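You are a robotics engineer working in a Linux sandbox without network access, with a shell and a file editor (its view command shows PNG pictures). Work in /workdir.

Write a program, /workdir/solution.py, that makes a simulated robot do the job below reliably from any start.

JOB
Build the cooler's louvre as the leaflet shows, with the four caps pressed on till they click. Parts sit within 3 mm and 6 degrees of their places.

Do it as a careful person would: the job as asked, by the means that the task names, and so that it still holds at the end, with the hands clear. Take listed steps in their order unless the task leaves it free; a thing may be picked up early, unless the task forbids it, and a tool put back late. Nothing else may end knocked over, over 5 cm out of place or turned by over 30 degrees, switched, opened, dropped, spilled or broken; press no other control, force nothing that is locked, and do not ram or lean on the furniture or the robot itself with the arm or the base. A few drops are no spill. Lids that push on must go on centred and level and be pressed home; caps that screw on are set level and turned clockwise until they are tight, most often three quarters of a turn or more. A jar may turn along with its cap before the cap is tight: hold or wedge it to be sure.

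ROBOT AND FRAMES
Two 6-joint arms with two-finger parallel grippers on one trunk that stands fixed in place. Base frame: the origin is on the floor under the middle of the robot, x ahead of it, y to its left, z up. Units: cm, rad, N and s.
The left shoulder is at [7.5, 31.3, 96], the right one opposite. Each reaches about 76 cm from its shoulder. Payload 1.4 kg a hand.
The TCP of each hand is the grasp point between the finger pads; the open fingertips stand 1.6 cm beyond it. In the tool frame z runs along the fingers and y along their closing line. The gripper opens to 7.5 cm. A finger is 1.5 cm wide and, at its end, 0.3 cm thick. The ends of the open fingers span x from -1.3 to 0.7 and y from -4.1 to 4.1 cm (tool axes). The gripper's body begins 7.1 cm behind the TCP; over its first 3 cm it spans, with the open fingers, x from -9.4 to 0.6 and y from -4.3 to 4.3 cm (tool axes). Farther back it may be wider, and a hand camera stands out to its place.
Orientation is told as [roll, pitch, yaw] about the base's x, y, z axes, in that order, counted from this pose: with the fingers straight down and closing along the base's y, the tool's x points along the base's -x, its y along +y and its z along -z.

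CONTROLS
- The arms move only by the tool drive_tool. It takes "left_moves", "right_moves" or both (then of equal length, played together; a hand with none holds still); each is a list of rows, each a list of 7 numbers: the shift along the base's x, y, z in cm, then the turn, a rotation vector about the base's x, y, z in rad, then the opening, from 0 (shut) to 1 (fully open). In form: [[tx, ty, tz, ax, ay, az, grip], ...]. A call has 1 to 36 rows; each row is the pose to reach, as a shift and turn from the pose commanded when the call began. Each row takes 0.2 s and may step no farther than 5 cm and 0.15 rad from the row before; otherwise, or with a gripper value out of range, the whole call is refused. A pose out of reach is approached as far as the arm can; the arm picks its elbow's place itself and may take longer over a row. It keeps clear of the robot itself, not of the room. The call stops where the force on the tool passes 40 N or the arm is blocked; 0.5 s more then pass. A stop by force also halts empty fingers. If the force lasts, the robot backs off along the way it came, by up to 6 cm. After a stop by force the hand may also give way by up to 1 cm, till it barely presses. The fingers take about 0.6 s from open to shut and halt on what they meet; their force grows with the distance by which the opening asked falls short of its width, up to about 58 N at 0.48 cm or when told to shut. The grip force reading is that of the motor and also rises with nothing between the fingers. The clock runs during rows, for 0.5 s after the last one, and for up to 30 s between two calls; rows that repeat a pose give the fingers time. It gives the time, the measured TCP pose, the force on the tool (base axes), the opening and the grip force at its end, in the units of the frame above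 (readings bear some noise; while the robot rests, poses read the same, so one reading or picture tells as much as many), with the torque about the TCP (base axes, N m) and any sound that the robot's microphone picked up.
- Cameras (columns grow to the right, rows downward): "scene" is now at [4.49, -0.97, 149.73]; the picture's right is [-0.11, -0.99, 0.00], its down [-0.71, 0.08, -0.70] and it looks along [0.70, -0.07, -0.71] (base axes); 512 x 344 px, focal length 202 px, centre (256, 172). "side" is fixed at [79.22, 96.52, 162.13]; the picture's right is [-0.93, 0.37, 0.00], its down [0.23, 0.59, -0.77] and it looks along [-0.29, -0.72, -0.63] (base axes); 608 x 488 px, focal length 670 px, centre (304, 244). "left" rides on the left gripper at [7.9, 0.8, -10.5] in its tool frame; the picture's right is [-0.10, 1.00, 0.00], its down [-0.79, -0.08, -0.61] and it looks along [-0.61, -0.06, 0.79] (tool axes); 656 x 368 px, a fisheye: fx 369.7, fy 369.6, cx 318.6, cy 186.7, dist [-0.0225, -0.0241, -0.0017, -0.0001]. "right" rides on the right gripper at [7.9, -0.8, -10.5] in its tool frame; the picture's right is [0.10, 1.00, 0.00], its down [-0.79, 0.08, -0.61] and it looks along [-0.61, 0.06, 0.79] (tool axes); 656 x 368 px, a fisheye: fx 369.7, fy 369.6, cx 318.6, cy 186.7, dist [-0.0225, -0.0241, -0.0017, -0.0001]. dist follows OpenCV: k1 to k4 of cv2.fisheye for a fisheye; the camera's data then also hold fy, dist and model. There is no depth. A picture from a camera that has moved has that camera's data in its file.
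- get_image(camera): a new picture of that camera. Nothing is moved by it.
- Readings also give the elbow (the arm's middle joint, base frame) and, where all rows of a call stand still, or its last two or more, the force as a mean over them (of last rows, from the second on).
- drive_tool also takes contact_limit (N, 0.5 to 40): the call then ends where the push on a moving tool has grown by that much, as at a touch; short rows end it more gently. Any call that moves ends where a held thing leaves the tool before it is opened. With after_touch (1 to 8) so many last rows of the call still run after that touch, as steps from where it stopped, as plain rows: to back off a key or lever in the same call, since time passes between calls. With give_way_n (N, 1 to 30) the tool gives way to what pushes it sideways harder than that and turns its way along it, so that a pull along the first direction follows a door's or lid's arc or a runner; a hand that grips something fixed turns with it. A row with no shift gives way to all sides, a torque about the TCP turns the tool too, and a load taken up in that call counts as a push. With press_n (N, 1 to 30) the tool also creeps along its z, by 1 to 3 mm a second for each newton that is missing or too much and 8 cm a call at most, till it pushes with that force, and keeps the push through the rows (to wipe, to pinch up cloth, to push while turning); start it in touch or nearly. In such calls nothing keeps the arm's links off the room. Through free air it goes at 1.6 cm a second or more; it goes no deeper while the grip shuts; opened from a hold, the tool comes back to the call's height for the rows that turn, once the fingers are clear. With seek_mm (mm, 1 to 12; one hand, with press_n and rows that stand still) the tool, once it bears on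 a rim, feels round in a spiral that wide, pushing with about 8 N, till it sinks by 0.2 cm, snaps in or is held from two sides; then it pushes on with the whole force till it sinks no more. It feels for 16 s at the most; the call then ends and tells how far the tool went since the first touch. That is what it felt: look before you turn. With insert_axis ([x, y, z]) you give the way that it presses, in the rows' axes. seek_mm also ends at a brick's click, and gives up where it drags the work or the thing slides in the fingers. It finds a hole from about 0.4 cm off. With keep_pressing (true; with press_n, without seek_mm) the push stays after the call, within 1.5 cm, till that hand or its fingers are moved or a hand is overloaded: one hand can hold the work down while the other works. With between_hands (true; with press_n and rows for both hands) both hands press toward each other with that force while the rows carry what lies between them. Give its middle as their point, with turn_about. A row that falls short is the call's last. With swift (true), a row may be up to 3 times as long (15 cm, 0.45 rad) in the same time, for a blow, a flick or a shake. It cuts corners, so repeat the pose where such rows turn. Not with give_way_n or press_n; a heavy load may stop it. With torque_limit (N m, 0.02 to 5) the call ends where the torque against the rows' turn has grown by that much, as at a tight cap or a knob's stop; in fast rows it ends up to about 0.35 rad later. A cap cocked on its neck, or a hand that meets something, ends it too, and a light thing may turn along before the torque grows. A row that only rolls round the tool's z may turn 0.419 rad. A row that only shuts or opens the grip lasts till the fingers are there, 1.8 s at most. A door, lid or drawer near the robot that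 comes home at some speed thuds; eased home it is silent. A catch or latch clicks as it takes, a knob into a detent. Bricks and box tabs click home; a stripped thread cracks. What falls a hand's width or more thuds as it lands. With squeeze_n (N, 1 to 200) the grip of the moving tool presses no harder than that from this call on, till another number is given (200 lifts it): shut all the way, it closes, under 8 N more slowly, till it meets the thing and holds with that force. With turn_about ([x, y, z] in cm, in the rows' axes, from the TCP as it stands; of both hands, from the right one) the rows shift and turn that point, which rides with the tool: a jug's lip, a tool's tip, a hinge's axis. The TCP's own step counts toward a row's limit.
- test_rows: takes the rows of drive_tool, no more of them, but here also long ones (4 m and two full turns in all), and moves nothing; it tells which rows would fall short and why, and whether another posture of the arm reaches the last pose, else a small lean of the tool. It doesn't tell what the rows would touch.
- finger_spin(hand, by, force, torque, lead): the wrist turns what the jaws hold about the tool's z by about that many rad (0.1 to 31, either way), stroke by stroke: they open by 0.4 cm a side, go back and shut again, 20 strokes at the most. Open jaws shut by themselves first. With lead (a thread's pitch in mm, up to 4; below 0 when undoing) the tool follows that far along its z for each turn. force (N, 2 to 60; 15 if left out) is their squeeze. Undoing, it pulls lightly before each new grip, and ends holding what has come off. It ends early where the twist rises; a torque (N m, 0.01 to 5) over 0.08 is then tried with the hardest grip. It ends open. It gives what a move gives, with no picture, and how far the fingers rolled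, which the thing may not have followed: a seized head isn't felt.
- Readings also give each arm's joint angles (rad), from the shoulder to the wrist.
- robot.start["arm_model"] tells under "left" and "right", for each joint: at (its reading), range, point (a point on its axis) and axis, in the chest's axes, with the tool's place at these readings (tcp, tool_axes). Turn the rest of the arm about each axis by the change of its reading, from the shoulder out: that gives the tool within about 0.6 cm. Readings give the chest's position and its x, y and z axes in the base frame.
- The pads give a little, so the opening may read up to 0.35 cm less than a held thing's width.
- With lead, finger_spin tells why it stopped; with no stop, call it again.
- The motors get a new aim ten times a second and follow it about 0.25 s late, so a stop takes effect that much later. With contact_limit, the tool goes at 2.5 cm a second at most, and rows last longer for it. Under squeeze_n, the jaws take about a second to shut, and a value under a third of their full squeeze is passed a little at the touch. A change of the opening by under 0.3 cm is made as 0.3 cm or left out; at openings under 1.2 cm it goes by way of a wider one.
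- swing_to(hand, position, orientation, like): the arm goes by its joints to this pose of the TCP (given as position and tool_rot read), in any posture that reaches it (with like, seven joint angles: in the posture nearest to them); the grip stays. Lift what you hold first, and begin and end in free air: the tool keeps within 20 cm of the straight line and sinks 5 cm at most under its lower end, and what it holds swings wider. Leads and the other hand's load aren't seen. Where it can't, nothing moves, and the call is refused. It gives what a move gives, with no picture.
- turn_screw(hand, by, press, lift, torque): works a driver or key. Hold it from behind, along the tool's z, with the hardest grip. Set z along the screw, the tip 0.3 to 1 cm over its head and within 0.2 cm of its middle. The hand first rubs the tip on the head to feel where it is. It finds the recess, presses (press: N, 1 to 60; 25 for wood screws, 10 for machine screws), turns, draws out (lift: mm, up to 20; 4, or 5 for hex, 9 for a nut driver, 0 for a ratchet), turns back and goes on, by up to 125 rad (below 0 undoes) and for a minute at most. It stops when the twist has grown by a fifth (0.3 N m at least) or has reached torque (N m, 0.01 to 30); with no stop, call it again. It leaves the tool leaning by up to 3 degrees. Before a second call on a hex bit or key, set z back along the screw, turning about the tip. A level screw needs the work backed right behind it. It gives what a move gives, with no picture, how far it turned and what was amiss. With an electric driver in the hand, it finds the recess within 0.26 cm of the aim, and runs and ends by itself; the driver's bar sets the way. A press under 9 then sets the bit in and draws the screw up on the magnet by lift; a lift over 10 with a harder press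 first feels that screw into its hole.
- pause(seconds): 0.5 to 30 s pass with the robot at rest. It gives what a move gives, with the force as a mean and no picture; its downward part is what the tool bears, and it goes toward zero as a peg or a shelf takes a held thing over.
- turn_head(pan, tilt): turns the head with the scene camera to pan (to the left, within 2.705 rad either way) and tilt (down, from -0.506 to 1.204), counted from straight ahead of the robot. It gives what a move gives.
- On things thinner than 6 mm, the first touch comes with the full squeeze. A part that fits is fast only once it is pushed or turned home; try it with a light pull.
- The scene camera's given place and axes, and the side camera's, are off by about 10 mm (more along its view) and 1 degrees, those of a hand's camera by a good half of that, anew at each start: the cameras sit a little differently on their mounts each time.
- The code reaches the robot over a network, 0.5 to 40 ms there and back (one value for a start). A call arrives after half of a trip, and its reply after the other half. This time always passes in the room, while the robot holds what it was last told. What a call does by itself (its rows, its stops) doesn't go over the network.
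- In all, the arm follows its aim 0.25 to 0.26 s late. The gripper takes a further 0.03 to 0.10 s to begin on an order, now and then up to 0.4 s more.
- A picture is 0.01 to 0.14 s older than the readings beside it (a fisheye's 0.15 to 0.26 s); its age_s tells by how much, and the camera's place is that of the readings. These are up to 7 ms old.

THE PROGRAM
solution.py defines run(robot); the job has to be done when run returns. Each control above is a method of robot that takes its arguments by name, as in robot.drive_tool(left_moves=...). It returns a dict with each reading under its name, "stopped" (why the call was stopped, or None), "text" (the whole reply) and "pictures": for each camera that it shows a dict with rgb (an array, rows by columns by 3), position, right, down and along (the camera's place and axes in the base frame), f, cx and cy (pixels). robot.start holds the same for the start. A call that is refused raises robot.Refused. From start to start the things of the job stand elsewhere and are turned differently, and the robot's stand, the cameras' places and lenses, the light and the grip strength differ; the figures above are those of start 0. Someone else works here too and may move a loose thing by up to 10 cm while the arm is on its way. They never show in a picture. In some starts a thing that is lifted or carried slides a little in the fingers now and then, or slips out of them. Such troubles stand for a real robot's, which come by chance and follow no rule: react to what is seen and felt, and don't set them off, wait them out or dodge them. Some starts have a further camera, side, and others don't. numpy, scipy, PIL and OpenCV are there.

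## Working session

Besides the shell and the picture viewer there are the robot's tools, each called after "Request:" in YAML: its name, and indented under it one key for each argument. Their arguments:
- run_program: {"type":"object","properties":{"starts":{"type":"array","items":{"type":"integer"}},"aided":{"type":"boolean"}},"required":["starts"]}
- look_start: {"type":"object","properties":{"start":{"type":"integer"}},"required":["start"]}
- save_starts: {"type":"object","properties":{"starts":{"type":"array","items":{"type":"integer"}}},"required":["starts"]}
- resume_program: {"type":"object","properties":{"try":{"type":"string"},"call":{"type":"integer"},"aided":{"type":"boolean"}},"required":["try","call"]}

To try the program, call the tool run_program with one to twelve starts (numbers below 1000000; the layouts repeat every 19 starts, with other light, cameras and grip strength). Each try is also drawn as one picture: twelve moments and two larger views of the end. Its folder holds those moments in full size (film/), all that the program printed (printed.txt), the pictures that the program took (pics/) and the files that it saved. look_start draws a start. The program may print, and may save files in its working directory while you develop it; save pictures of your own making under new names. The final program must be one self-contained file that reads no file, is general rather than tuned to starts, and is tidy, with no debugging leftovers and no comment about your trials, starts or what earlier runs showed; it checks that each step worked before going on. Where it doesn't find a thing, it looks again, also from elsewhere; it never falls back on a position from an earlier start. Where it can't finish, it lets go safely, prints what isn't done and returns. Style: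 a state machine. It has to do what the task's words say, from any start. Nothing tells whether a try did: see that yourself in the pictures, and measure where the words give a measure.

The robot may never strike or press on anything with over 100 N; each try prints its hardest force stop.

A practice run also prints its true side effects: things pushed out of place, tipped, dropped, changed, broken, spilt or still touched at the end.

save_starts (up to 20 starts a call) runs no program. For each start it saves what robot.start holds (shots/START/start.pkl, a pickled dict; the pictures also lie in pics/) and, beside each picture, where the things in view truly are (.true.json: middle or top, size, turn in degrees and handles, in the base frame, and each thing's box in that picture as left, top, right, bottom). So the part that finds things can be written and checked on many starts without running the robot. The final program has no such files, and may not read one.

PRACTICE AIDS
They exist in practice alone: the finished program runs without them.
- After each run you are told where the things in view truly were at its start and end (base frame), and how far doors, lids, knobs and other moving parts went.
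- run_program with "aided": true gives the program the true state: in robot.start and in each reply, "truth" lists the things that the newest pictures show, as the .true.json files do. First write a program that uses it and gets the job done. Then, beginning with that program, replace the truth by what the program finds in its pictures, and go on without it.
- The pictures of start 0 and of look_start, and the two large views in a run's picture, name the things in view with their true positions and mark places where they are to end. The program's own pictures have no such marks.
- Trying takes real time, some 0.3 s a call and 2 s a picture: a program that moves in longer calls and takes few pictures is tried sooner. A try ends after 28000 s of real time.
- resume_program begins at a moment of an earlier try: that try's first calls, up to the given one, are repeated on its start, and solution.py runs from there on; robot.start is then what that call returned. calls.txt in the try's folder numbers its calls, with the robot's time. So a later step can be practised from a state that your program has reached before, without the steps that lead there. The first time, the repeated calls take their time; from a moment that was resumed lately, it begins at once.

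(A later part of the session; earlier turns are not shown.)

Request:
run_program:
  starts: [201,202,203,204,205,206,207,208]

```text
start 201: the program ran to its end; ended at 1476 s after 651 calls; force stops 0; side effects: none; picture: runs/047_start201/film.png
truly, at the start (base frame, cm): vane middle [50.5, 43.1, 76.0], turned -84.0 degrees; vane middle [50.8, 40.3, 76.0], turned -84.0 degrees; vane middle [51.1, 37.6, 76.0], turned -84.0 degrees; vane middle [51.4, 34.8, 76.0], turned -84.0 degrees; vane middle [51.7, 32.0, 76.0], turned -84.0 degrees; vane middle [52.0, 29.2, 76.0], turned -84.0 degrees; vane middle [52.3, 26.4, 76.0], turned -84.0 degrees; vane middle [52.6, 23.6, 76.0], turned -84.0 degrees; link bar middle [46.2, -25.8, 75.8], turned 99.0 degrees; keeper strip middle [56.2, -34.1, 75.4], turned -85.0 degrees; keeper strip middle [61.6, -33.6, 75.4], turned -85.0 degrees; press cap middle [42.7, 3.4, 74.5], turned 2.0 degrees; press cap middle [69.8, -31.1, 74.5], turned -112.0 degrees; press cap middle [72.4, -5.1, 74.5], turned -78.0 degrees; strip rest middle [58.9, -33.9, 74.3], turned -85.0 degrees; vane stand middle [51.5, 33.4, 74.4], turned -84.0 degrees
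truly, at the end (base frame, cm): vane middle [55.2, 8.6, 76.8], turned -84.0 degrees; vane middle [56.1, 0.3, 76.8], turned -84.0 degrees; vane middle [56.6, -5.3, 76.8], turned -84.0 degrees; vane middle [56.9, -8.1, 76.8], turned -84.0 degrees; vane middle [56.3, -2.5, 76.8], turned -84.0 degrees; vane middle [55.8, 3.1, 76.8], turned -84.0 degrees; vane middle [55.5, 5.8, 76.8], turned -84.0 degrees; vane middle [54.9, 11.4, 76.8], turned -84.0 degrees; link bar middle [56.0, 1.7, 78.2], turned 96.0 degrees; keeper strip middle [63.4, 2.5, 78.8], turned 96.0 degrees; keeper strip middle [48.5, 0.9, 78.8], turned -84.0 degrees; press cap middle [62.3, 14.6, 80.1], turned 29.0 degrees; press cap middle [47.3, 13.1, 80.1], turned -16.0 degrees; press cap middle [64.7, -9.7, 80.1], turned -89.0 degrees; press cap middle [49.8, -11.2, 80.1], turned -76.0 degrees; vane stand middle [51.5, 33.5, 74.4], turned -84.0 degrees
A step failed: the fingers missed the cap.
A step failed: the cap is not where it was.
The louvre is built.

start 202: the program ran to its end; ended at 1141 s after 491 calls; force stops 0; side effects: none; picture: runs/047_start202/film.png
truly, at the start (base frame, cm): vane middle [55.5, 42.6, 76.7], turned -93.0 degrees; vane middle [55.4, 39.8, 76.7], turned -93.0 degrees; vane middle [55.2, 37.0, 76.7], turned -93.0 degrees; vane middle [55.1, 34.2, 76.7], turned -93.0 degrees; vane middle [54.9, 31.4, 76.7], turned -93.0 degrees; vane middle [54.8, 28.6, 76.7], turned -93.0 degrees; vane middle [54.6, 25.8, 76.7], turned -93.0 degrees; vane middle [54.5, 23.0, 76.7], turned -93.0 degrees; link bar middle [40.3, -37.8, 76.5], turned -94.0 degrees; keeper strip middle [46.8, -37.3, 76.1], turned -105.0 degrees; keeper strip middle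 [52.1, -38.7, 76.1], turned -105.0 degrees; press cap middle [68.5, -19.9, 75.2], turned -128.0 degrees; press cap middle [47.9, -20.3, 75.2], turned 39.0 degrees; press cap middle [60.3, -51.7, 75.2], turned 154.0 degrees; strip rest middle [49.5, -38.0, 75.0], turned -105.0 degrees; vane stand middle [55.0, 32.8, 75.2], turned -93.0 degrees
truly, at the end (base frame, cm): vane middle [54.9, 8.1, 77.5], turned -94.0 degrees; vane middle [54.7, 5.3, 77.5], turned -94.0 degrees; vane middle [54.5, 2.5, 77.5], turned -94.0 degrees; vane middle [54.1, -3.1, 77.5], turned -94.0 degrees; vane middle [53.6, -8.7, 77.5], turned -94.0 degrees; vane middle [53.4, -11.5, 77.5], turned -94.0 degrees; vane middle [53.8, -5.9, 77.5], turned -94.0 degrees; vane middle [54.3, -0.3, 77.5], turned -94.0 degrees; link bar middle [54.2, -1.7, 78.9], turned -94.0 degrees; keeper strip middle [61.6, -2.1, 79.5], turned -94.0 degrees; keeper strip middle [46.7, -1.1, 79.5], turned -94.0 degrees; press cap middle [45.9, -13.3, 80.8], turned -118.0 degrees; press cap middle [60.9, -14.4, 80.8], turned 31.0 degrees; press cap middle [62.5, 10.0, 80.8], turned -60.0 degrees; press cap middle [47.6, 11.0, 80.8], turned -137.0 degrees; strip rest middle [49.5, -38.0, 75.0], turned -105.0 degrees
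The louvre is built.

start 203: the program ran to its end; ended at 1214 s after 550 calls; force stops 0; side effects: none; picture: runs/047_start203/film.png
truly, at the start (base frame, cm): vane middle [55.4, 45.0, 76.3], turned -85.0 degrees; vane middle [55.6, 42.2, 76.3], turned -85.0 degrees; vane middle [55.9, 39.5, 76.3], turned -85.0 degrees; vane middle [56.2, 36.7, 76.3], turned -85.0 degrees; vane middle [56.4, 33.9, 76.3], turned -85.0 degrees; vane middle [56.7, 31.1, 76.3], turned -85.0 degrees; vane middle [57.0, 28.3, 76.3], turned -85.0 degrees; vane middle [57.2, 25.5, 76.3], turned -85.0 degrees; link bar middle [43.2, -38.6, 76.1], turned -78.0 degrees; keeper strip middle [52.2, -27.0, 75.7], turned -93.0 degrees; keeper strip middle [57.5, -27.3, 75.7], turned -93.0 degrees; press cap middle [38.6, -0.1, 74.8], turned -5.0 degrees; press cap middle [71.2, 3.5, 74.8], turned 32.0 degrees; press cap middle [38.9, -8.3, 74.8], turned 101.0 degrees; press cap middle [60.9, -42.6, 74.8], turned -101.0 degrees; strip rest middle [54.8, -27.1, 74.6], turned -93.0 degrees
truly, at the end (base frame, cm): vane middle [54.8, 11.9, 77.0], turned -88.0 degrees; vane middle [55.0, 6.3, 77.0], turned -88.0 degrees; vane middle [55.1, 0.7, 77.0], turned -88.0 degrees; vane middle [55.3, -4.9, 77.0], turned -88.0 degrees; vane middle [55.2, -2.1, 77.0], turned -88.0 degrees; vane middle [55.1, 3.5, 77.0], turned -88.0 degrees; vane middle [54.9, 9.1, 77.0], turned -88.0 degrees; vane middle [54.7, 14.7, 77.0], turned -88.0 degrees; link bar middle [55.1, 4.9, 78.4], turned -88.0 degrees; keeper strip middle [62.5, 5.2, 79.1], turned -88.0 degrees; keeper strip middle [47.6, 4.6, 79.1], turned -88.0 degrees; press cap middle [47.2, 16.8, 80.4], turned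 23.0 degrees; press cap middle [48.0, -7.6, 80.4], turned -3.0 degrees; press cap middle [62.1, 17.3, 80.4], turned 144.0 degrees; press cap middle [63.0, -7.1, 80.4], turned -74.0 degrees; vane stand middle [56.2, 35.8, 74.7], turned -85.0 degrees
The louvre is built.

start 204: the program ran to its end; ended at 1004 s after 459 calls; force stops 0; side effects: none; picture: runs/047_start204/film.png
truly, at the start (base frame, cm): vane middle [43.4, 44.7, 75.9], turned -76.0 degrees; vane middle [44.1, 42.0, 75.9], turned -76.0 degrees; vane middle [44.8, 39.3, 75.9], turned -76.0 degrees; vane middle [45.4, 36.6, 75.9], turned -76.0 degrees; vane middle [46.1, 33.8, 75.9], turned -76.0 degrees; vane middle [46.8, 31.1, 75.9], turned -76.0 degrees; vane middle [47.4, 28.4, 75.9], turned -76.0 degrees; vane middle [48.1, 25.7, 75.9], turned -76.0 degrees; link bar middle [38.4, 9.3, 75.7], turned -76.0 degrees; keeper strip middle [51.2, -29.2, 75.3], turned -89.0 degrees; keeper strip middle [56.6, -29.1, 75.3], turned -89.0 degrees; press cap middle [62.3, -18.7, 74.4], turned 15.0 degrees; press cap middle [39.7, -11.4, 74.4], turned -5.0 degrees; press cap middle [45.1, -34.1, 74.4], turned 157.0 degrees; press cap middle [71.2, -43.0, 74.4], turned -34.0 degrees; strip rest middle [53.9, -29.2, 74.2], turned -89.0 degrees
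truly, at the end (base frame, cm): vane middle [52.7, 1.5, 76.6], turned -91.0 degrees; vane middle [52.7, -4.1, 76.6], turned -91.0 degrees; vane middle [52.6, -6.9, 76.6], turned -91.0 degrees; vane middle [52.7, -1.3, 76.6], turned -91.0 degrees; vane middle [52.8, 4.3, 76.6], turned -91.0 degrees; vane middle [52.8, 7.1, 76.6], turned -91.0 degrees; vane middle [52.9, 9.9, 76.6], turned -91.0 degrees; vane middle [52.9, 12.7, 76.6], turned -91.0 degrees; link bar middle [52.7, 2.9, 78.0], turned -91.0 degrees; keeper strip middle [60.2, 2.7, 78.7], turned -91.0 degrees; keeper strip middle [45.2, 3.0, 78.7], turned -91.0 degrees; press cap middle [45.5, 15.2, 80.0], turned 53.0 degrees; press cap middle [60.5, 14.9, 80.0], turned 27.0 degrees; press cap middle [60.1, -9.5, 80.0], turned 177.0 degrees; press cap middle [45.1, -9.2, 80.0], turned 0.0 degrees; vane stand middle [45.7, 35.4, 74.3], turned -76.0 degrees
The louvre is built.

start 205: the program ran to its end; ended at 1121 s after 486 calls; force stops 0; side effects: none; picture: runs/047_start205/film.png
truly, at the start (base frame, cm): vane middle [53.5, 38.6, 77.2], turned -82.0 degrees; vane middle [53.9, 35.9, 77.2], turned -82.0 degrees; vane middle [54.3, 33.1, 77.2], turned -82.0 degrees; vane middle [54.7, 30.3, 77.2], turned -82.0 degrees; vane middle [55.1, 27.6, 77.2], turned -82.0 degrees; vane middle [55.5, 24.8, 77.2], turned -82.0 degrees; vane middle [55.9, 22.0, 77.2], turned -82.0 degrees; vane middle [56.3, 19.2, 77.2], turned -82.0 degrees; link bar middle [40.4, -26.7, 77.0], turned 76.0 degrees; keeper strip middle [46.3, -33.3, 76.6], turned -92.0 degrees; keeper strip middle [51.7, -33.5, 76.6], turned -92.0 degrees; press cap middle [69.1, -18.6, 75.7], turned 96.0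 degrees; press cap middle [40.9, -3.8, 75.7], turned 171.0 degrees; press cap middle [61.8, -21.6, 75.7], turned 53.0 degrees; press cap middle [67.4, -34.6, 75.7], turned -93.0 degrees; strip rest middle [49.0, -33.4, 75.5], turned -92.0 degrees
truly, at the end (base frame, cm): vane middle [55.7, -8.5, 78.0], turned -93.0 degrees; vane middle [55.6, -11.3, 78.0], turned -93.0 degrees; vane middle [55.9, -5.7, 78.0], turned -93.0 degrees; vane middle [56.0, -2.9, 78.0], turned -93.0 degrees; vane middle [56.1, -0.1, 78.0], turned -93.0 degrees; vane middle [56.3, 2.7, 78.0], turned -93.0 degrees; vane middle [56.4, 5.5, 78.0], turned -93.0 degrees; vane middle [56.5, 8.3, 78.0], turned -93.0 degrees; link bar middle [56.1, -1.4, 79.4], turned 87.0 degrees; keeper strip middle [48.6, -1.2, 80.0], turned 87.0 degrees; keeper strip middle [63.6, -1.7, 80.0], turned -93.0 degrees; press cap middle [48.1, -13.3, 81.3], turned 94.0 degrees; press cap middle [64.2, 10.4, 81.3], turned -155.0 degrees; press cap middle [49.2, 11.1, 81.3], turned 81.0 degrees; press cap middle [63.1, -14.0, 81.3], turned -82.0 degrees; strip rest middle [49.0, -33.4, 75.5], turned -92.0 degrees
The louvre is built.

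start 206: the program ran to its end; ended at 1307 s after 563 calls; force stops 0; side effects: none; picture: runs/047_start206/film.png
truly, at the start (base frame, cm): vane middle [56.1, 38.4, 77.1], turned -113.0 degrees; vane middle [55.0, 35.8, 77.1], turned -113.0 degrees; vane middle [53.9, 33.2, 77.1], turned -113.0 degrees; vane middle [52.8, 30.6, 77.1], turned -113.0 degrees; vane middle [51.7, 28.1, 77.1], turned -113.0 degrees; vane middle [50.6, 25.5, 77.1], turned -113.0 degrees; vane middle [49.5, 22.9, 77.1], turned -113.0 degrees; vane middle [48.4, 20.3, 77.1], turned -113.0 degrees; link bar middle [39.0, -29.7, 76.9], turned 86.0 degrees; keeper strip middle [52.9, -37.4, 76.5], turned -82.0 degrees; keeper strip middle [58.3, -36.7, 76.5], turned -82.0 degrees; press cap middle [69.7, -36.0, 75.6], turned -88.0 degrees; press cap middle [68.6, -30.8, 75.6], turned 46.0 degrees; press cap middle [45.6, -22.3, 75.6], turned 172.0 degrees; press cap middle [72.7, -19.8, 75.6], turned -109.0 degrees; strip rest middle [55.6, -37.1, 75.4], turned -82.0 degrees
truly, at the end (base frame, cm): vane middle [55.9, 5.2, 77.9], turned -93.0 degrees; vane middle [55.8, 2.4, 77.9], turned -93.0 degrees; vane middle [55.6, -0.4, 77.9], turned -93.0 degrees; vane middle [55.4, -3.2, 77.9], turned -93.0 degrees; vane middle [55.2, -5.9, 77.9], turned -93.0 degrees; vane middle [55.1, -8.8, 77.9], turned -93.0 degrees; vane middle [54.9, -11.6, 77.9], turned -93.0 degrees; vane middle [54.8, -14.4, 77.9], turned -93.0 degrees; link bar middle [55.3, -4.5, 79.3], turned 87.0 degrees; keeper strip middle [47.8, -4.2, 79.9], turned 87.0 degrees; keeper strip middle [62.8, -5.1, 79.9], turned -93.0 degrees; press cap middle [62.2, -17.2, 81.2], turned -71.0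 degrees; press cap middle [48.6, 8.0, 81.2], turned 71.0 degrees; press cap middle [63.6, 7.2, 81.2], turned -155.0 degrees; press cap middle [47.2, -16.3, 81.2], turned -105.0 degrees; vane stand middle [52.0, 28.8, 75.6], turned -112.0 degrees
The louvre is built.

start 207: the program ran to its end; ended at 1509 s after 725 calls; force stops 0; side effects: none; picture: runs/047_start207/film.png
truly, at the start (base frame, cm): vane middle [48.2, 37.8, 77.2], turned -93.0 degrees; vane middle [48.0, 35.0, 77.2], turned -93.0 degrees; vane middle [47.9, 32.2, 77.2], turned -93.0 degrees; vane middle [47.8, 29.4, 77.2], turned -93.0 degrees; vane middle [47.6, 26.6, 77.2], turned -93.0 degrees; vane middle [47.5, 23.8, 77.2], turned -93.0 degrees; vane middle [47.4, 21.0, 77.2], turned -93.0 degrees; vane middle [47.2, 18.2, 77.2], turned -93.0 degrees; link bar middle [46.5, -39.6, 77.0], turned 117.0 degrees; keeper strip middle [58.5, -32.0, 76.6], turned -106.0 degrees; keeper strip middle [63.6, -33.5, 76.6], turned -106.0 degrees; press cap middle [75.3, -14.8, 75.7], turned 38.0 degrees; press cap middle [47.6, -20.4, 75.7], turned 75.0 degrees; vane stand middle [47.7, 28.0, 75.7], turned -93.0 degrees; strip rest middle [61.1, -32.7, 75.5], turned -106.0 degrees
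truly, at the end (base frame, cm): vane middle [56.7, 6.2, 78.0], turned -86.0 degrees; vane middle [57.1, 0.6, 78.0], turned -86.0 degrees; vane middle [57.4, -4.9, 78.0], turned -86.0 degrees; vane middle [57.7, -10.5, 78.0], turned -86.0 degrees; vane middle [57.6, -7.7, 78.0], turned -86.0 degrees; vane middle [57.2, -2.2, 78.0], turned -86.0 degrees; vane middle [56.9, 3.4, 78.0], turned -86.0 degrees; vane middle [56.6, 9.1, 78.0], turned -86.0 degrees; link bar middle [57.1, -0.7, 79.4], turned 93.0 degrees; keeper strip middle [64.6, -0.2, 80.0], turned -86.0 degrees; keeper strip middle [49.6, -1.3, 80.0], turned -86.0 degrees; press cap middle [63.9, 11.9, 81.3], turned -114.0 degrees; press cap middle [65.4, -12.5, 81.3], turned 42.0 degrees; press cap middle [50.4, -13.4, 81.3], turned 96.0 degrees; press cap middle [48.9, 11.0, 81.3], turned 110.0 degrees; vane stand middle [47.7, 28.0, 75.7], turned -92.0 degrees
A step failed: the cap slipped out of the fingers.
The louvre is built.

start 208: the program ran to its end; ended at 1049 s after 473 calls; force stops 0; side effects: none; picture: runs/047_start208/film.png
truly, at the start (base frame, cm): vane middle [51.0, 27.4, 77.2], turned -99.0 degrees; vane middle [50.6, 24.7, 77.2], turned -99.0 degrees; vane middle [50.1, 21.9, 77.2], turned -99.0 degrees; vane middle [49.7, 19.1, 77.2], turned -99.0 degrees; vane middle [49.2, 16.4, 77.2], turned -99.0 degrees; vane middle [48.8, 13.6, 77.2], turned -99.0 degrees; vane middle [48.3, 10.8, 77.2], turned -99.0 degrees; vane middle [47.9, 8.1, 77.2], turned -99.0 degrees; link bar middle [41.5, -31.7, 77.0], turned -105.0 degrees; keeper strip middle [52.9, -43.7, 76.6], turned -92.0 degrees; keeper strip middle [58.3, -43.9, 76.6], turned -92.0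 degrees; press cap middle [70.1, -5.4, 75.7], turned -101.0 degrees; press cap middle [49.2, -63.3, 75.7], turned -151.0 degrees; press cap middle [67.1, -38.0, 75.7], turned 118.0 degrees; press cap middle [64.2, -32.8, 75.7], turned -67.0 degrees; vane stand middle [49.5, 17.8, 75.7], turned -99.0 degrees
truly, at the end (base frame, cm): vane middle [57.5, -4.9, 78.0], turned -93.0 degrees; vane middle [57.3, -10.5, 78.0], turned -93.0 degrees; vane middle [57.0, -13.3, 78.0], turned -93.0 degrees; vane middle [57.4, -7.7, 78.0], turned -93.0 degrees; vane middle [57.7, -2.1, 78.0], turned -93.0 degrees; vane middle [57.0, -16.1, 78.0], turned -93.0 degrees; vane middle [56.8, -18.9, 78.0], turned -93.0 degrees; vane middle [56.7, -21.7, 78.0], turned -93.0 degrees; link bar middle [41.5, -31.7, 77.0], turned -105.0 degrees; keeper strip middle [52.7, -43.3, 76.6], turned -92.0 degrees; keeper strip middle [58.3, -43.9, 76.6], turned -92.0 degrees; press cap middle [41.6, -0.2, 75.7], turned -84.0 degrees; press cap middle [49.2, -63.3, 75.7], turned -151.0 degrees; press cap middle [67.1, -38.0, 75.7], turned 118.0 degrees; press cap middle [64.2, -32.8, 75.7], turned -67.0 degrees; strip rest middle [55.6, -43.8, 75.5], turned -92.0 degrees
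No link bar that a hand can bring to its seat was found.
Not done: 1 x link bar, 2 x keeper strip, 4 x cap
```

View /workdir/runs/047_start208/film.png

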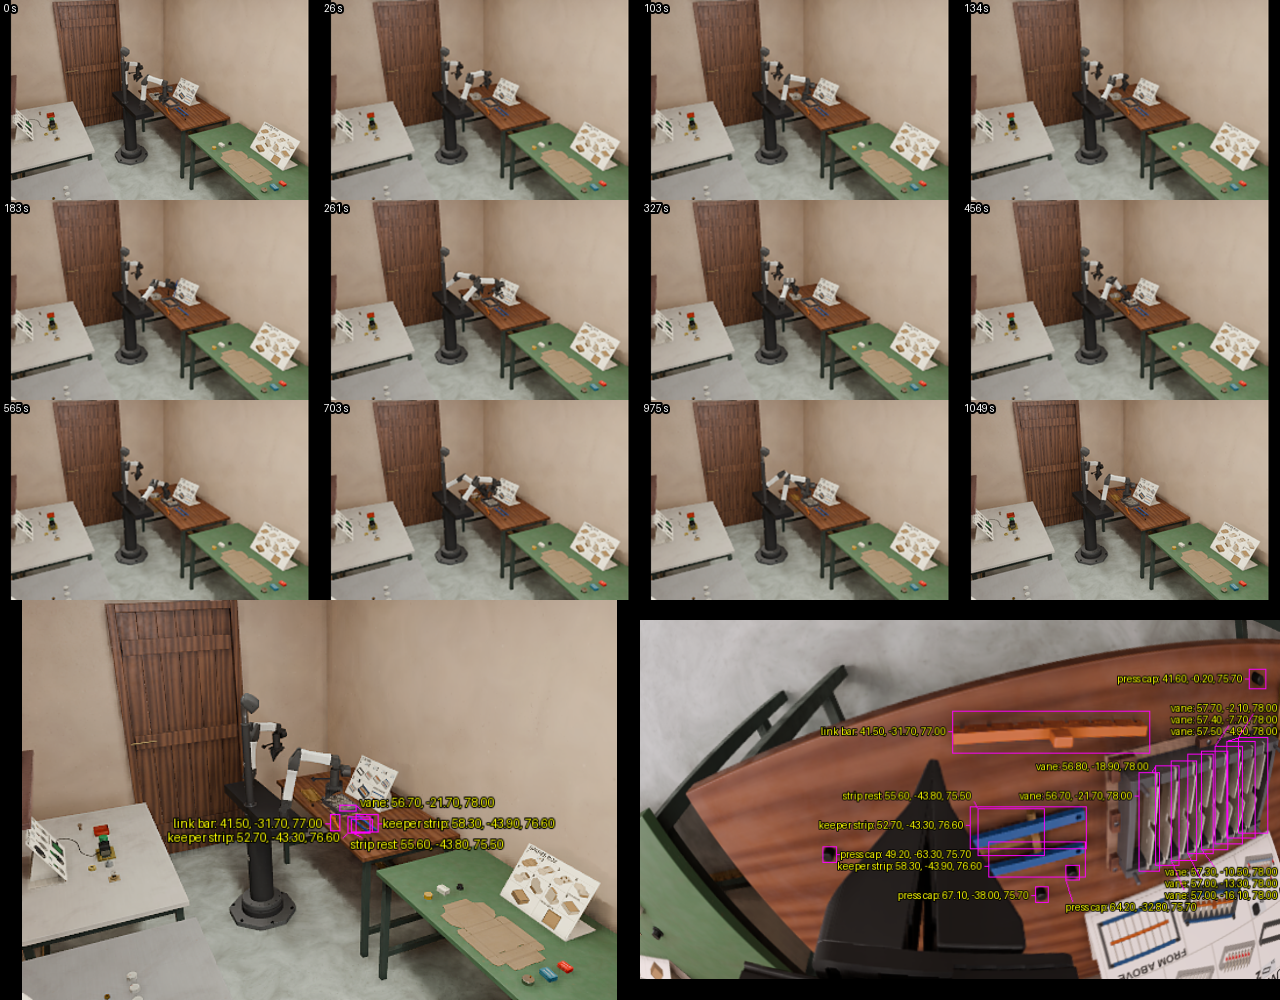

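```bash
cd /workdir && ls runs/047_start208 && ls runs/047_start208/pics | tail -30 && tail -40 runs/047_start208/calls.txt | cut -c1-200; wc -l src/*
```

```text
calls.txt
film
film.png
pics
printed.txt
solution.py
488_right.json
488_right.png
492_left.json
492_left.png
494_left.json
494_left.png
495_left.json
495_left.png
498_right.json
498_right.png
500_right.json
500_right.png
502_right.json
502_right.png
505_left.json
505_left.png
507_left.json
507_left.png
509_left.json
509_left.png
512_left.json
512_left.png
515_right.json
515_right.png
517_right.json
517_right.png
519_right.json
519_right.png
521_right.json
521_right.png
434 946.6 s drive_tool
435 946.6 s get_image
436 949.8 s drive_tool
437 949.8 s get_image
438 953.1 s drive_tool
439 953.1 s get_image
440 956.1 s drive_tool
441 956.1 s get_image
442 960.1 s drive_tool
443 975.4 s drive_tool
444 975.4 s get_image
445 978.3 s drive_tool
446 978.3 s get_image
447 978.4 s get_image
448 985.2 s drive_tool
449 991.7 s drive_tool
450 991.7 s get_image
451 995.0 s drive_tool
452 995.0 s get_image
453 998.1 s drive_tool
454 998.1 s get_image
455 1004.1 s drive_tool
456 1016.2 s drive_tool
457 1016.2 s get_image
458 1019.7 s drive_tool
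459 1019.7 s get_image
460 1023.5 s drive_tool
461 1023.5 s get_image
462 1027.5 s drive_tool
463 1027.5 s get_image
464 1030.4 s drive_tool
465 1034.8 s drive_tool
466 1034.8 s get_image
467 1038.4 s drive_tool
468 1038.4 s get_image
469 1042.2 s drive_tool
470 1042.2 s get_image
471 1046.2 s drive_tool
472 1046.2 s get_image
473 1049.0 s drive_tool
   107 src/a_geom.py
   102 src/b_shape.py
   105 src/c_view.py
   151 src/d_fit.py
    65 src/e_kin.py
   108 src/f_parts.py
   274 src/g_hand.py
   230 src/h_world.py
   319 src/i_find.py
   401 src/j_plan.py
    71 src/j_sweep.py
   369 src/k_skills.py
   345 src/l_job.py
  2647 total
```

```bash
cd /workdir && cat src/l_job.py
```

```text
# ---------------------------------------------------------------- the job

WANTED = {VANE: 8, STRIP: 2, LINK_BAR: 1, CAP: 4}
SEATED = 0.5                            # how far from its seat a part may be seen
PATIENCE = 15                           # failed steps after which the job is given up


def tour(world, places):
    """Pictures from these places of both hands."""
    views = []
    for hand in world.hands:
        for place in places:
            travel(world, hand, lookout(hand, *place), 0.0)
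            views.append(hand.view())
        travel(world, hand, lookout(hand, *PARKING))
        hand.parked = True
    return views


def peer(world):
    """Pictures of the table just behind the frame, which its far rail hides from the other places."""
    views = []
    for hand in world.hands:
        for middle in (-9, 0, 9):
            points = apply(world.frame.T, grid(middle + span(4, 2), [0], [-0.4])) + 10 * world.bench.away
            if watch(world, hand, points):
                views.append(hand.view())
        park(world, hand)
    return views


def rounds(world):
    """Pictures of the table, from more and more places."""
    yield tour(world, LOOKOUTS)
    if world.bench:
        yield peer(world)
    yield tour(world, MORE_LOOKOUTS)


def missing(world, kind):
    return WANTED[kind] - len(world.all(kind))


def place_stand(world, views):
    """Finds the stand with its vanes: at the start, or when one of them is lost because it has been moved."""
    old = world.all(STAND)
    standing = [thing for thing in world.things + world.lost[-1:] if thing.place in old]
    if not old or world.lost[-1] in standing:
        slots = [(inv(vane.place.T) @ vane.T)[0, 3] for vane in standing] or SLOTS
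        T = find_stand(world, views, slots, *old)
        if T is not None and all(gap(stand.T, T) > 1.2 for stand in old):
            stand = Thing(STAND, T)
            world.things = [thing for thing in world.things if thing not in old + standing]
            world.things += [stand] + [Thing(VANE, T @ pose([x, 0, VANE.foot]), stand) for x in slots]


def take_stock(world, views):
    """Adds the things that the pictures show and that are still missing; True if none is missing then."""
    if missing(world, VANE):
        place_stand(world, views)
    for kind in WANTED:
        lost = any(thing.kind is kind for thing in world.lost)
        for find in {VANE: [find_loose, find_fallen] * lost, CAP: [find_loose]}.get(kind, [find_fallen] * lost + [find_loose]):
            if missing(world, kind):
                world.things += find(world, views, kind, missing(world, kind))
    strips = world.all(STRIP)
    if len(strips) == 2 and not world.all(REST):
        world.things.append(Thing(REST, world.resting(REST, (strips[0].T + strips[1].T)[:3, 3] / 2, yaw_of(strips[0].T))))
    note("found", [len(world.all(kind)) for kind in WANTED], *[f"{c.T[:2, 3]}{getattr(c, 'note', '')}" for c in world.all(CAP)])  #D
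    return not any(missing(world, kind) for kind in WANTED)


def seats(world):
    """The frame's seats in the leaflet's order; of a kind, those farthest from the parts come first."""
    places = {VANE: [(x, 0, HANG) for x in SLOTS], LINK_BAR: [(0, 0, 1.75)], STRIP: [(0, s * RAIL, RAIL_TOP) for s in SIDES],
              CAP: grid([-POST, POST], [-RAIL, RAIL], [RAIL_TOP + 1.0])}
    found = []
    for kind, points in places.items():
        source = np.mean([thing.T[:3, 3] for thing in world.all(kind)] + [BASES["right"]], axis=0)
        found += sorted((Place(kind, world.frame.T @ pose(p), True) for p in points),
                        key=lambda place: -np.linalg.norm(place.T[:3, 3] - source))
    return found


class Job:
    """The state machine: each state does its step and returns the next state."""

    def __init__(self, robot):
        self.robot, self.world = robot, World(robot)
        self.seats, self.shunned = [], []
        self.move = self.goal = self.eyes = None
        self.troubles = self.strokes = self.searches = 0

    def run(self):
        state = self.survey
        while state:
            note("STATE", state.__name__)  #D
            try:
                state = state()
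            except (Trouble, self.robot.Refused, np.linalg.LinAlgError) as trouble:
                note("TROUBLE", str(trouble))  #D
                state = self.recover(trouble) if state != self.finish else self.report

    def empty_seats(self):
        return [seat for seat in self.seats if not any(thing.place is seat for thing in self.world.things)]

    # ------------------------------------------------------------ states

    def survey(self):
        """Finds the frame, the table and the parts."""
        world, views = self.world, []
        for more in rounds(world):
            for hand in world.hands * (not world.bench):
                own = [view for view in more if view.hand is hand]
                if not views:
                    hand.calibrate([hand.first_view] + own[:2])
                for view in own:
                    view.tool = hand.pose_at(view.joints)
                find_frame(world, own)
            views += more
            if world.frame:
                anchor(world, more if world.bench else views + views)
                world.bench = Bench(world, views)
                if take_stock(world, views):
                    break
        if not world.frame:
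            print("The frame was not found.")
            return self.report
        self.seats = seats(world)
        return self.choose

    def search(self):
        """Looks again for the parts that are missing."""
        views = []
        self.searches += 1
        for more in rounds(self.world):
            anchor(self.world, more)
            views += more
            if take_stock(self.world, views):
                break
        return self.choose

    def choose(self):
        """Picks the next move: fallen parts are put right and awkward caps are fetched, then the seats are filled in order."""
        world, empty, self.move = self.world, self.empty_seats(), None
        if not empty or self.troubles > PATIENCE:
            return self.finish
        planner, seat = Planner(world, self.shunned), empty[0]
        if self.searches < len(world.lost):
            return self.search
        fallen = [thing for thing in world.things if thing.fallen and (thing.kind is not CAP or seat.kind is CAP)]
        self.move = cheapest(self.righting(thing) for thing in fallen)
        if not self.move and seat.kind is not CAP:
            self.move = self.fetching(planner)
        if not self.move:
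            filled = self.seats[:self.seats.index(seat)]
            things = [thing for thing in world.all(seat.kind) if thing.place not in filled]
            if seat.kind is CAP:
                things = [thing for thing in things if thing.place not in self.seats and not thing.fallen]
            things = lying_at(seat, things) or things
            self.move = cheapest(planner.direct(thing, seat) for thing in things)
            if things and (not self.move or self.move.cost > (EASY if seat.kind is VANE else 7)):
                spots = [spot for spot in self.spots(seat.kind) if spot is not seat]
                self.move = cheapest([self.move, planner.by_way_of(things, spots, [seat])])
            self.move = self.move or cheapest(self.righting(thing) for thing in things)
        if self.move:
            m = self.move; note("MOVE", m.thing.kind.name, m.hand.side, m.cost, "lean", m.grip.lean, "tilt", np.degrees(np.arcsin(-m.grip.T[2, 0])), m.thing.T[:2, 3], m.place.T[:2, 3], m.place.seat)  #D
            return self.take
        if missing(world, seat.kind) and self.searches < len(world.lost) + 2:
            return self.search
        print(f"No {seat.kind.name} that a hand can bring to its seat was found.")
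        return self.finish

    def spots(self, kind, thing=None, angles=()):
        """Free places to leave a thing for a while, upright or rolled either way by these angles."""
        world = self.world
        if kind is VANE:
            spots = [seat for seat in self.empty_seats() if seat.kind is VANE]
        else:
            most = 14 if kind is CAP and not thing else 8
            spots = rest_spots(world) * (kind is STRIP) + table_spots(world, kind, most, [thing])
        spots = [spot.tipped(s * angle) for spot in spots for angle in angles for s in SIDES] or spots
        return [spot for spot in spots if vacant(world, spot, thing)]

    def righting(self, thing):
        """A move that brings a fallen thing to its seat, else to a spot where it gets its right stance,
        else to one where it lies better for that."""
        planner, empty, kind = Planner(self.world, self.shunned, thing), self.empty_seats(), thing.kind
        own = [seat for seat in empty if seat.kind is kind]
        move = planner.direct(thing, empty[0]) if empty[0] in own and kind is not CAP else None
        if move and move.cost < 6.5:
            return move
        good = [spot for spot in self.spots(kind, thing) + self.spots(kind, thing, TIPPING[kind])
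                if spot.seat or any(planner.direct(spot.settled, seat) for seat in own)]
        move = cheapest([move, *(planner.direct(thing, spot) for spot in good)])
        if kind is not VANE and (not move or move.cost > 6 and kind is not CAP):
            move = cheapest([move, planner.by_way_of([thing], self.spots(kind, thing, [90, 110]), good)])
        return move

    def tidied(self):
        """The world as it will be once a strip that is in use has been put back."""
        world = copy.copy(self.world)
        world.things = world.things + ([Thing(STRIP, self.move.place.T)] if self.move else [])
        return world

    def awkward_caps(self, limit):
        """The loose caps whose grip would cost more than that once the other parts are in the frame,
        each with its cost as things stand, the cheapest first."""
        now, later = self.tidied(), self.tidied()
        caps = [cap for cap in now.all(CAP) if cap.place is None]
        for _ in range(2):
            later.things = [t for t in now.things if t.kind not in WANTED] + caps + [Thing(LOUVRE, now.frame.T)]
            caps = [cap for cap in caps if taking_cost(later, cap, cap.T) + 1.5 * cap.misses > limit]
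        return sorted(((taking_cost(now, cap, cap.T) + 1.5 * cap.misses, cap) for cap in caps), key=lambda pair: pair[0])

    def fetching(self, planner):
        """A move that brings an awkward cap to a better place: by hand if that is safe, else with a strip.
        Where neither will do, the caps beside it are cleared away first."""
        def by_hand(cap):
            return cheapest(planner.direct(cap, spot) for spot in table_spots(world, CAP, 5))

        def clearing(cap):
            beside = [c for c in world.all(CAP) if c.place is None and 0 < gap(c.T, cap.T) < 13]
            return cheapest(by_hand(c) for c in beside if taking_cost(world, c, c.T) + 1.5 * c.misses <= HARD)

        world, awkward = self.world, self.awkward_caps(EASY)
        move = by_hand(awkward[0][1]) if awkward and awkward[0][0] <= HARD else None
        for cost, cap in self.awkward_caps(HARD) if awkward and not move else []:
            move = move or (cost > HARD and self.strokes < 14 and planner.sweeping(cap)) or clearing(cap) or by_hand(cap)
        return move

    def take(self):
        take(self.world, self.move)
        return self.sweep if self.move.sweeps else self.carry

    def sweep(self):
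        """With a strip in hand, sweeps a cap that no hand can take well."""
        world, move = self.world, self.move
        self.strokes += 1
        for cost, cap in self.awkward_caps(HARD):
            if cost > HARD and self.strokes < 16:
                ways = lanes(self.tidied(), cap)
                stroke = best_stroke(world, move.hand, move.thing, cap, ways, inv(move.thing.grip)[None], np.zeros(1))
                if stroke:
                    note("STROKE", cost, cap.T[:2, 3], stroke.cost, yaw_of(stroke.lane) / DEG, stroke.length, np.degrees(np.arcsin(abs(stroke.plough[2, 0]))))  #D
                    cap.misses = 0
                    sweep(world, move, stroke)
                    return self.sweep
        return self.carry

    def carry(self):
        self.goal, self.eyes = bring(self.world, self.move)
        return self.set_in

    def set_in(self):
        set_in(self.world, self.eyes, self.move, self.goal)
        return self.press if self.move.place.seat and self.move.thing.kind is CAP else self.release

    def press(self):
        """Presses a cap on till it clicks; without a click, only a look can tell that it is home."""
        hand = self.move.hand
        for _ in range(2):
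            press_home(hand)
            if hand.clicked:
                return self.release
        note("NO CLICK")  #D
        behold(self.world, self.eyes, self.move)
        hand.clicked = misses(self.move.thing, self.goal)[0, 2] < 0.15
        if not hand.clicked:
            raise Trouble("the cap did not click home")
        return self.release

    def release(self):
        move = self.move
        let_go(move)
        self.goal = move.place.settled.T @ inv(move.place.T) @ self.goal
        unsure = move.thing.fallen and move.thing.kind is CAP
        move.thing.fallen = unsure or abs(self.goal[2, 2]) < 0.9
        if move.place.seat and move.thing.kind is CAP and not move.hand.clicked:
            raise Trouble("the cap came loose again")
        if not check_place(self.world, self.eyes, move.thing, self.goal, SEATED if move.place.seat else np.inf):
            raise Trouble(f"the {move.thing.kind.name} does not sit in its seat")
        move.thing.place = move.place
        move.thing.T = self.goal if move.place.seat else slid(self.goal, move.thing.T)
        return self.examine if unsure else self.choose

    def examine(self):
        """Looks whether a cap that had fallen stands upright, now that it is in a free spot."""
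        examine(self.world, self.move.hand, self.move.thing)
        self.troubles += self.move.thing.fallen
        return self.choose

    def recover(self, trouble):
        """The state to go on with after a step has failed."""
        print(f"A step failed: {trouble}.")
        self.troubles += 1
        move = self.move
        if isinstance(trouble, Lost):
            self.world.forget(trouble.thing)
        if not move or self.troubles > 2 * PATIENCE:
            return self.choose
        if not isinstance(trouble, Lost):
            self.shunned.append((move.hand, move.grip))
            move.thing.misses += 1
            move.thing.fallen |= move.thing.kind is CAP and move.hand.load is not None
        if move.hand.load and move.place is move.origin:
            return self.set_down
        return self.back_off

    def back_off(self):
        """Draws the hand up; what it still holds goes back to where it was taken, or else to a free spot."""
        world, move, kind = self.world, self.move, self.move.thing.kind
        if not move.hand.parked:
            move.hand.slide(shifted(move.hand.T, LIFT * EZ), 0.8)
        if not move.hand.load:
            park(world, move.hand)
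            return self.choose
        if move.thing.fallen or putting(world, move, move.origin)[0] > HARD:
            spots = self.spots(kind, move.thing) + self.spots(kind, move.thing, TIPPING[kind])
            move.origin = min([move.origin] + spots, key=lambda spot: putting(world, move, spot)[0] + (spot is move.origin))
        move.place, move.sweeps = move.origin, False
        return self.carry

    def set_down(self):
        """Lets go of a thing that can't be put back, on whatever lies under it."""
        move, self.move = self.move, None
        put_down(self.world, move)
        self.world.forget(move.thing)
        return self.choose

    def finish(self):
        for hand in self.world.hands * bool(self.world.bench):
            park(self.world, hand)
        return self.report

    def report(self):
        left = [seat.kind.name for seat in self.empty_seats()]
        if left or not self.seats:
            print("Not done:", ", ".join(f"{left.count(name)} x {name}" for name in dict.fromkeys(left)) or "everything")
        else:
            print("The louvre is built.")


def run(robot):
    Job(robot).run()
```

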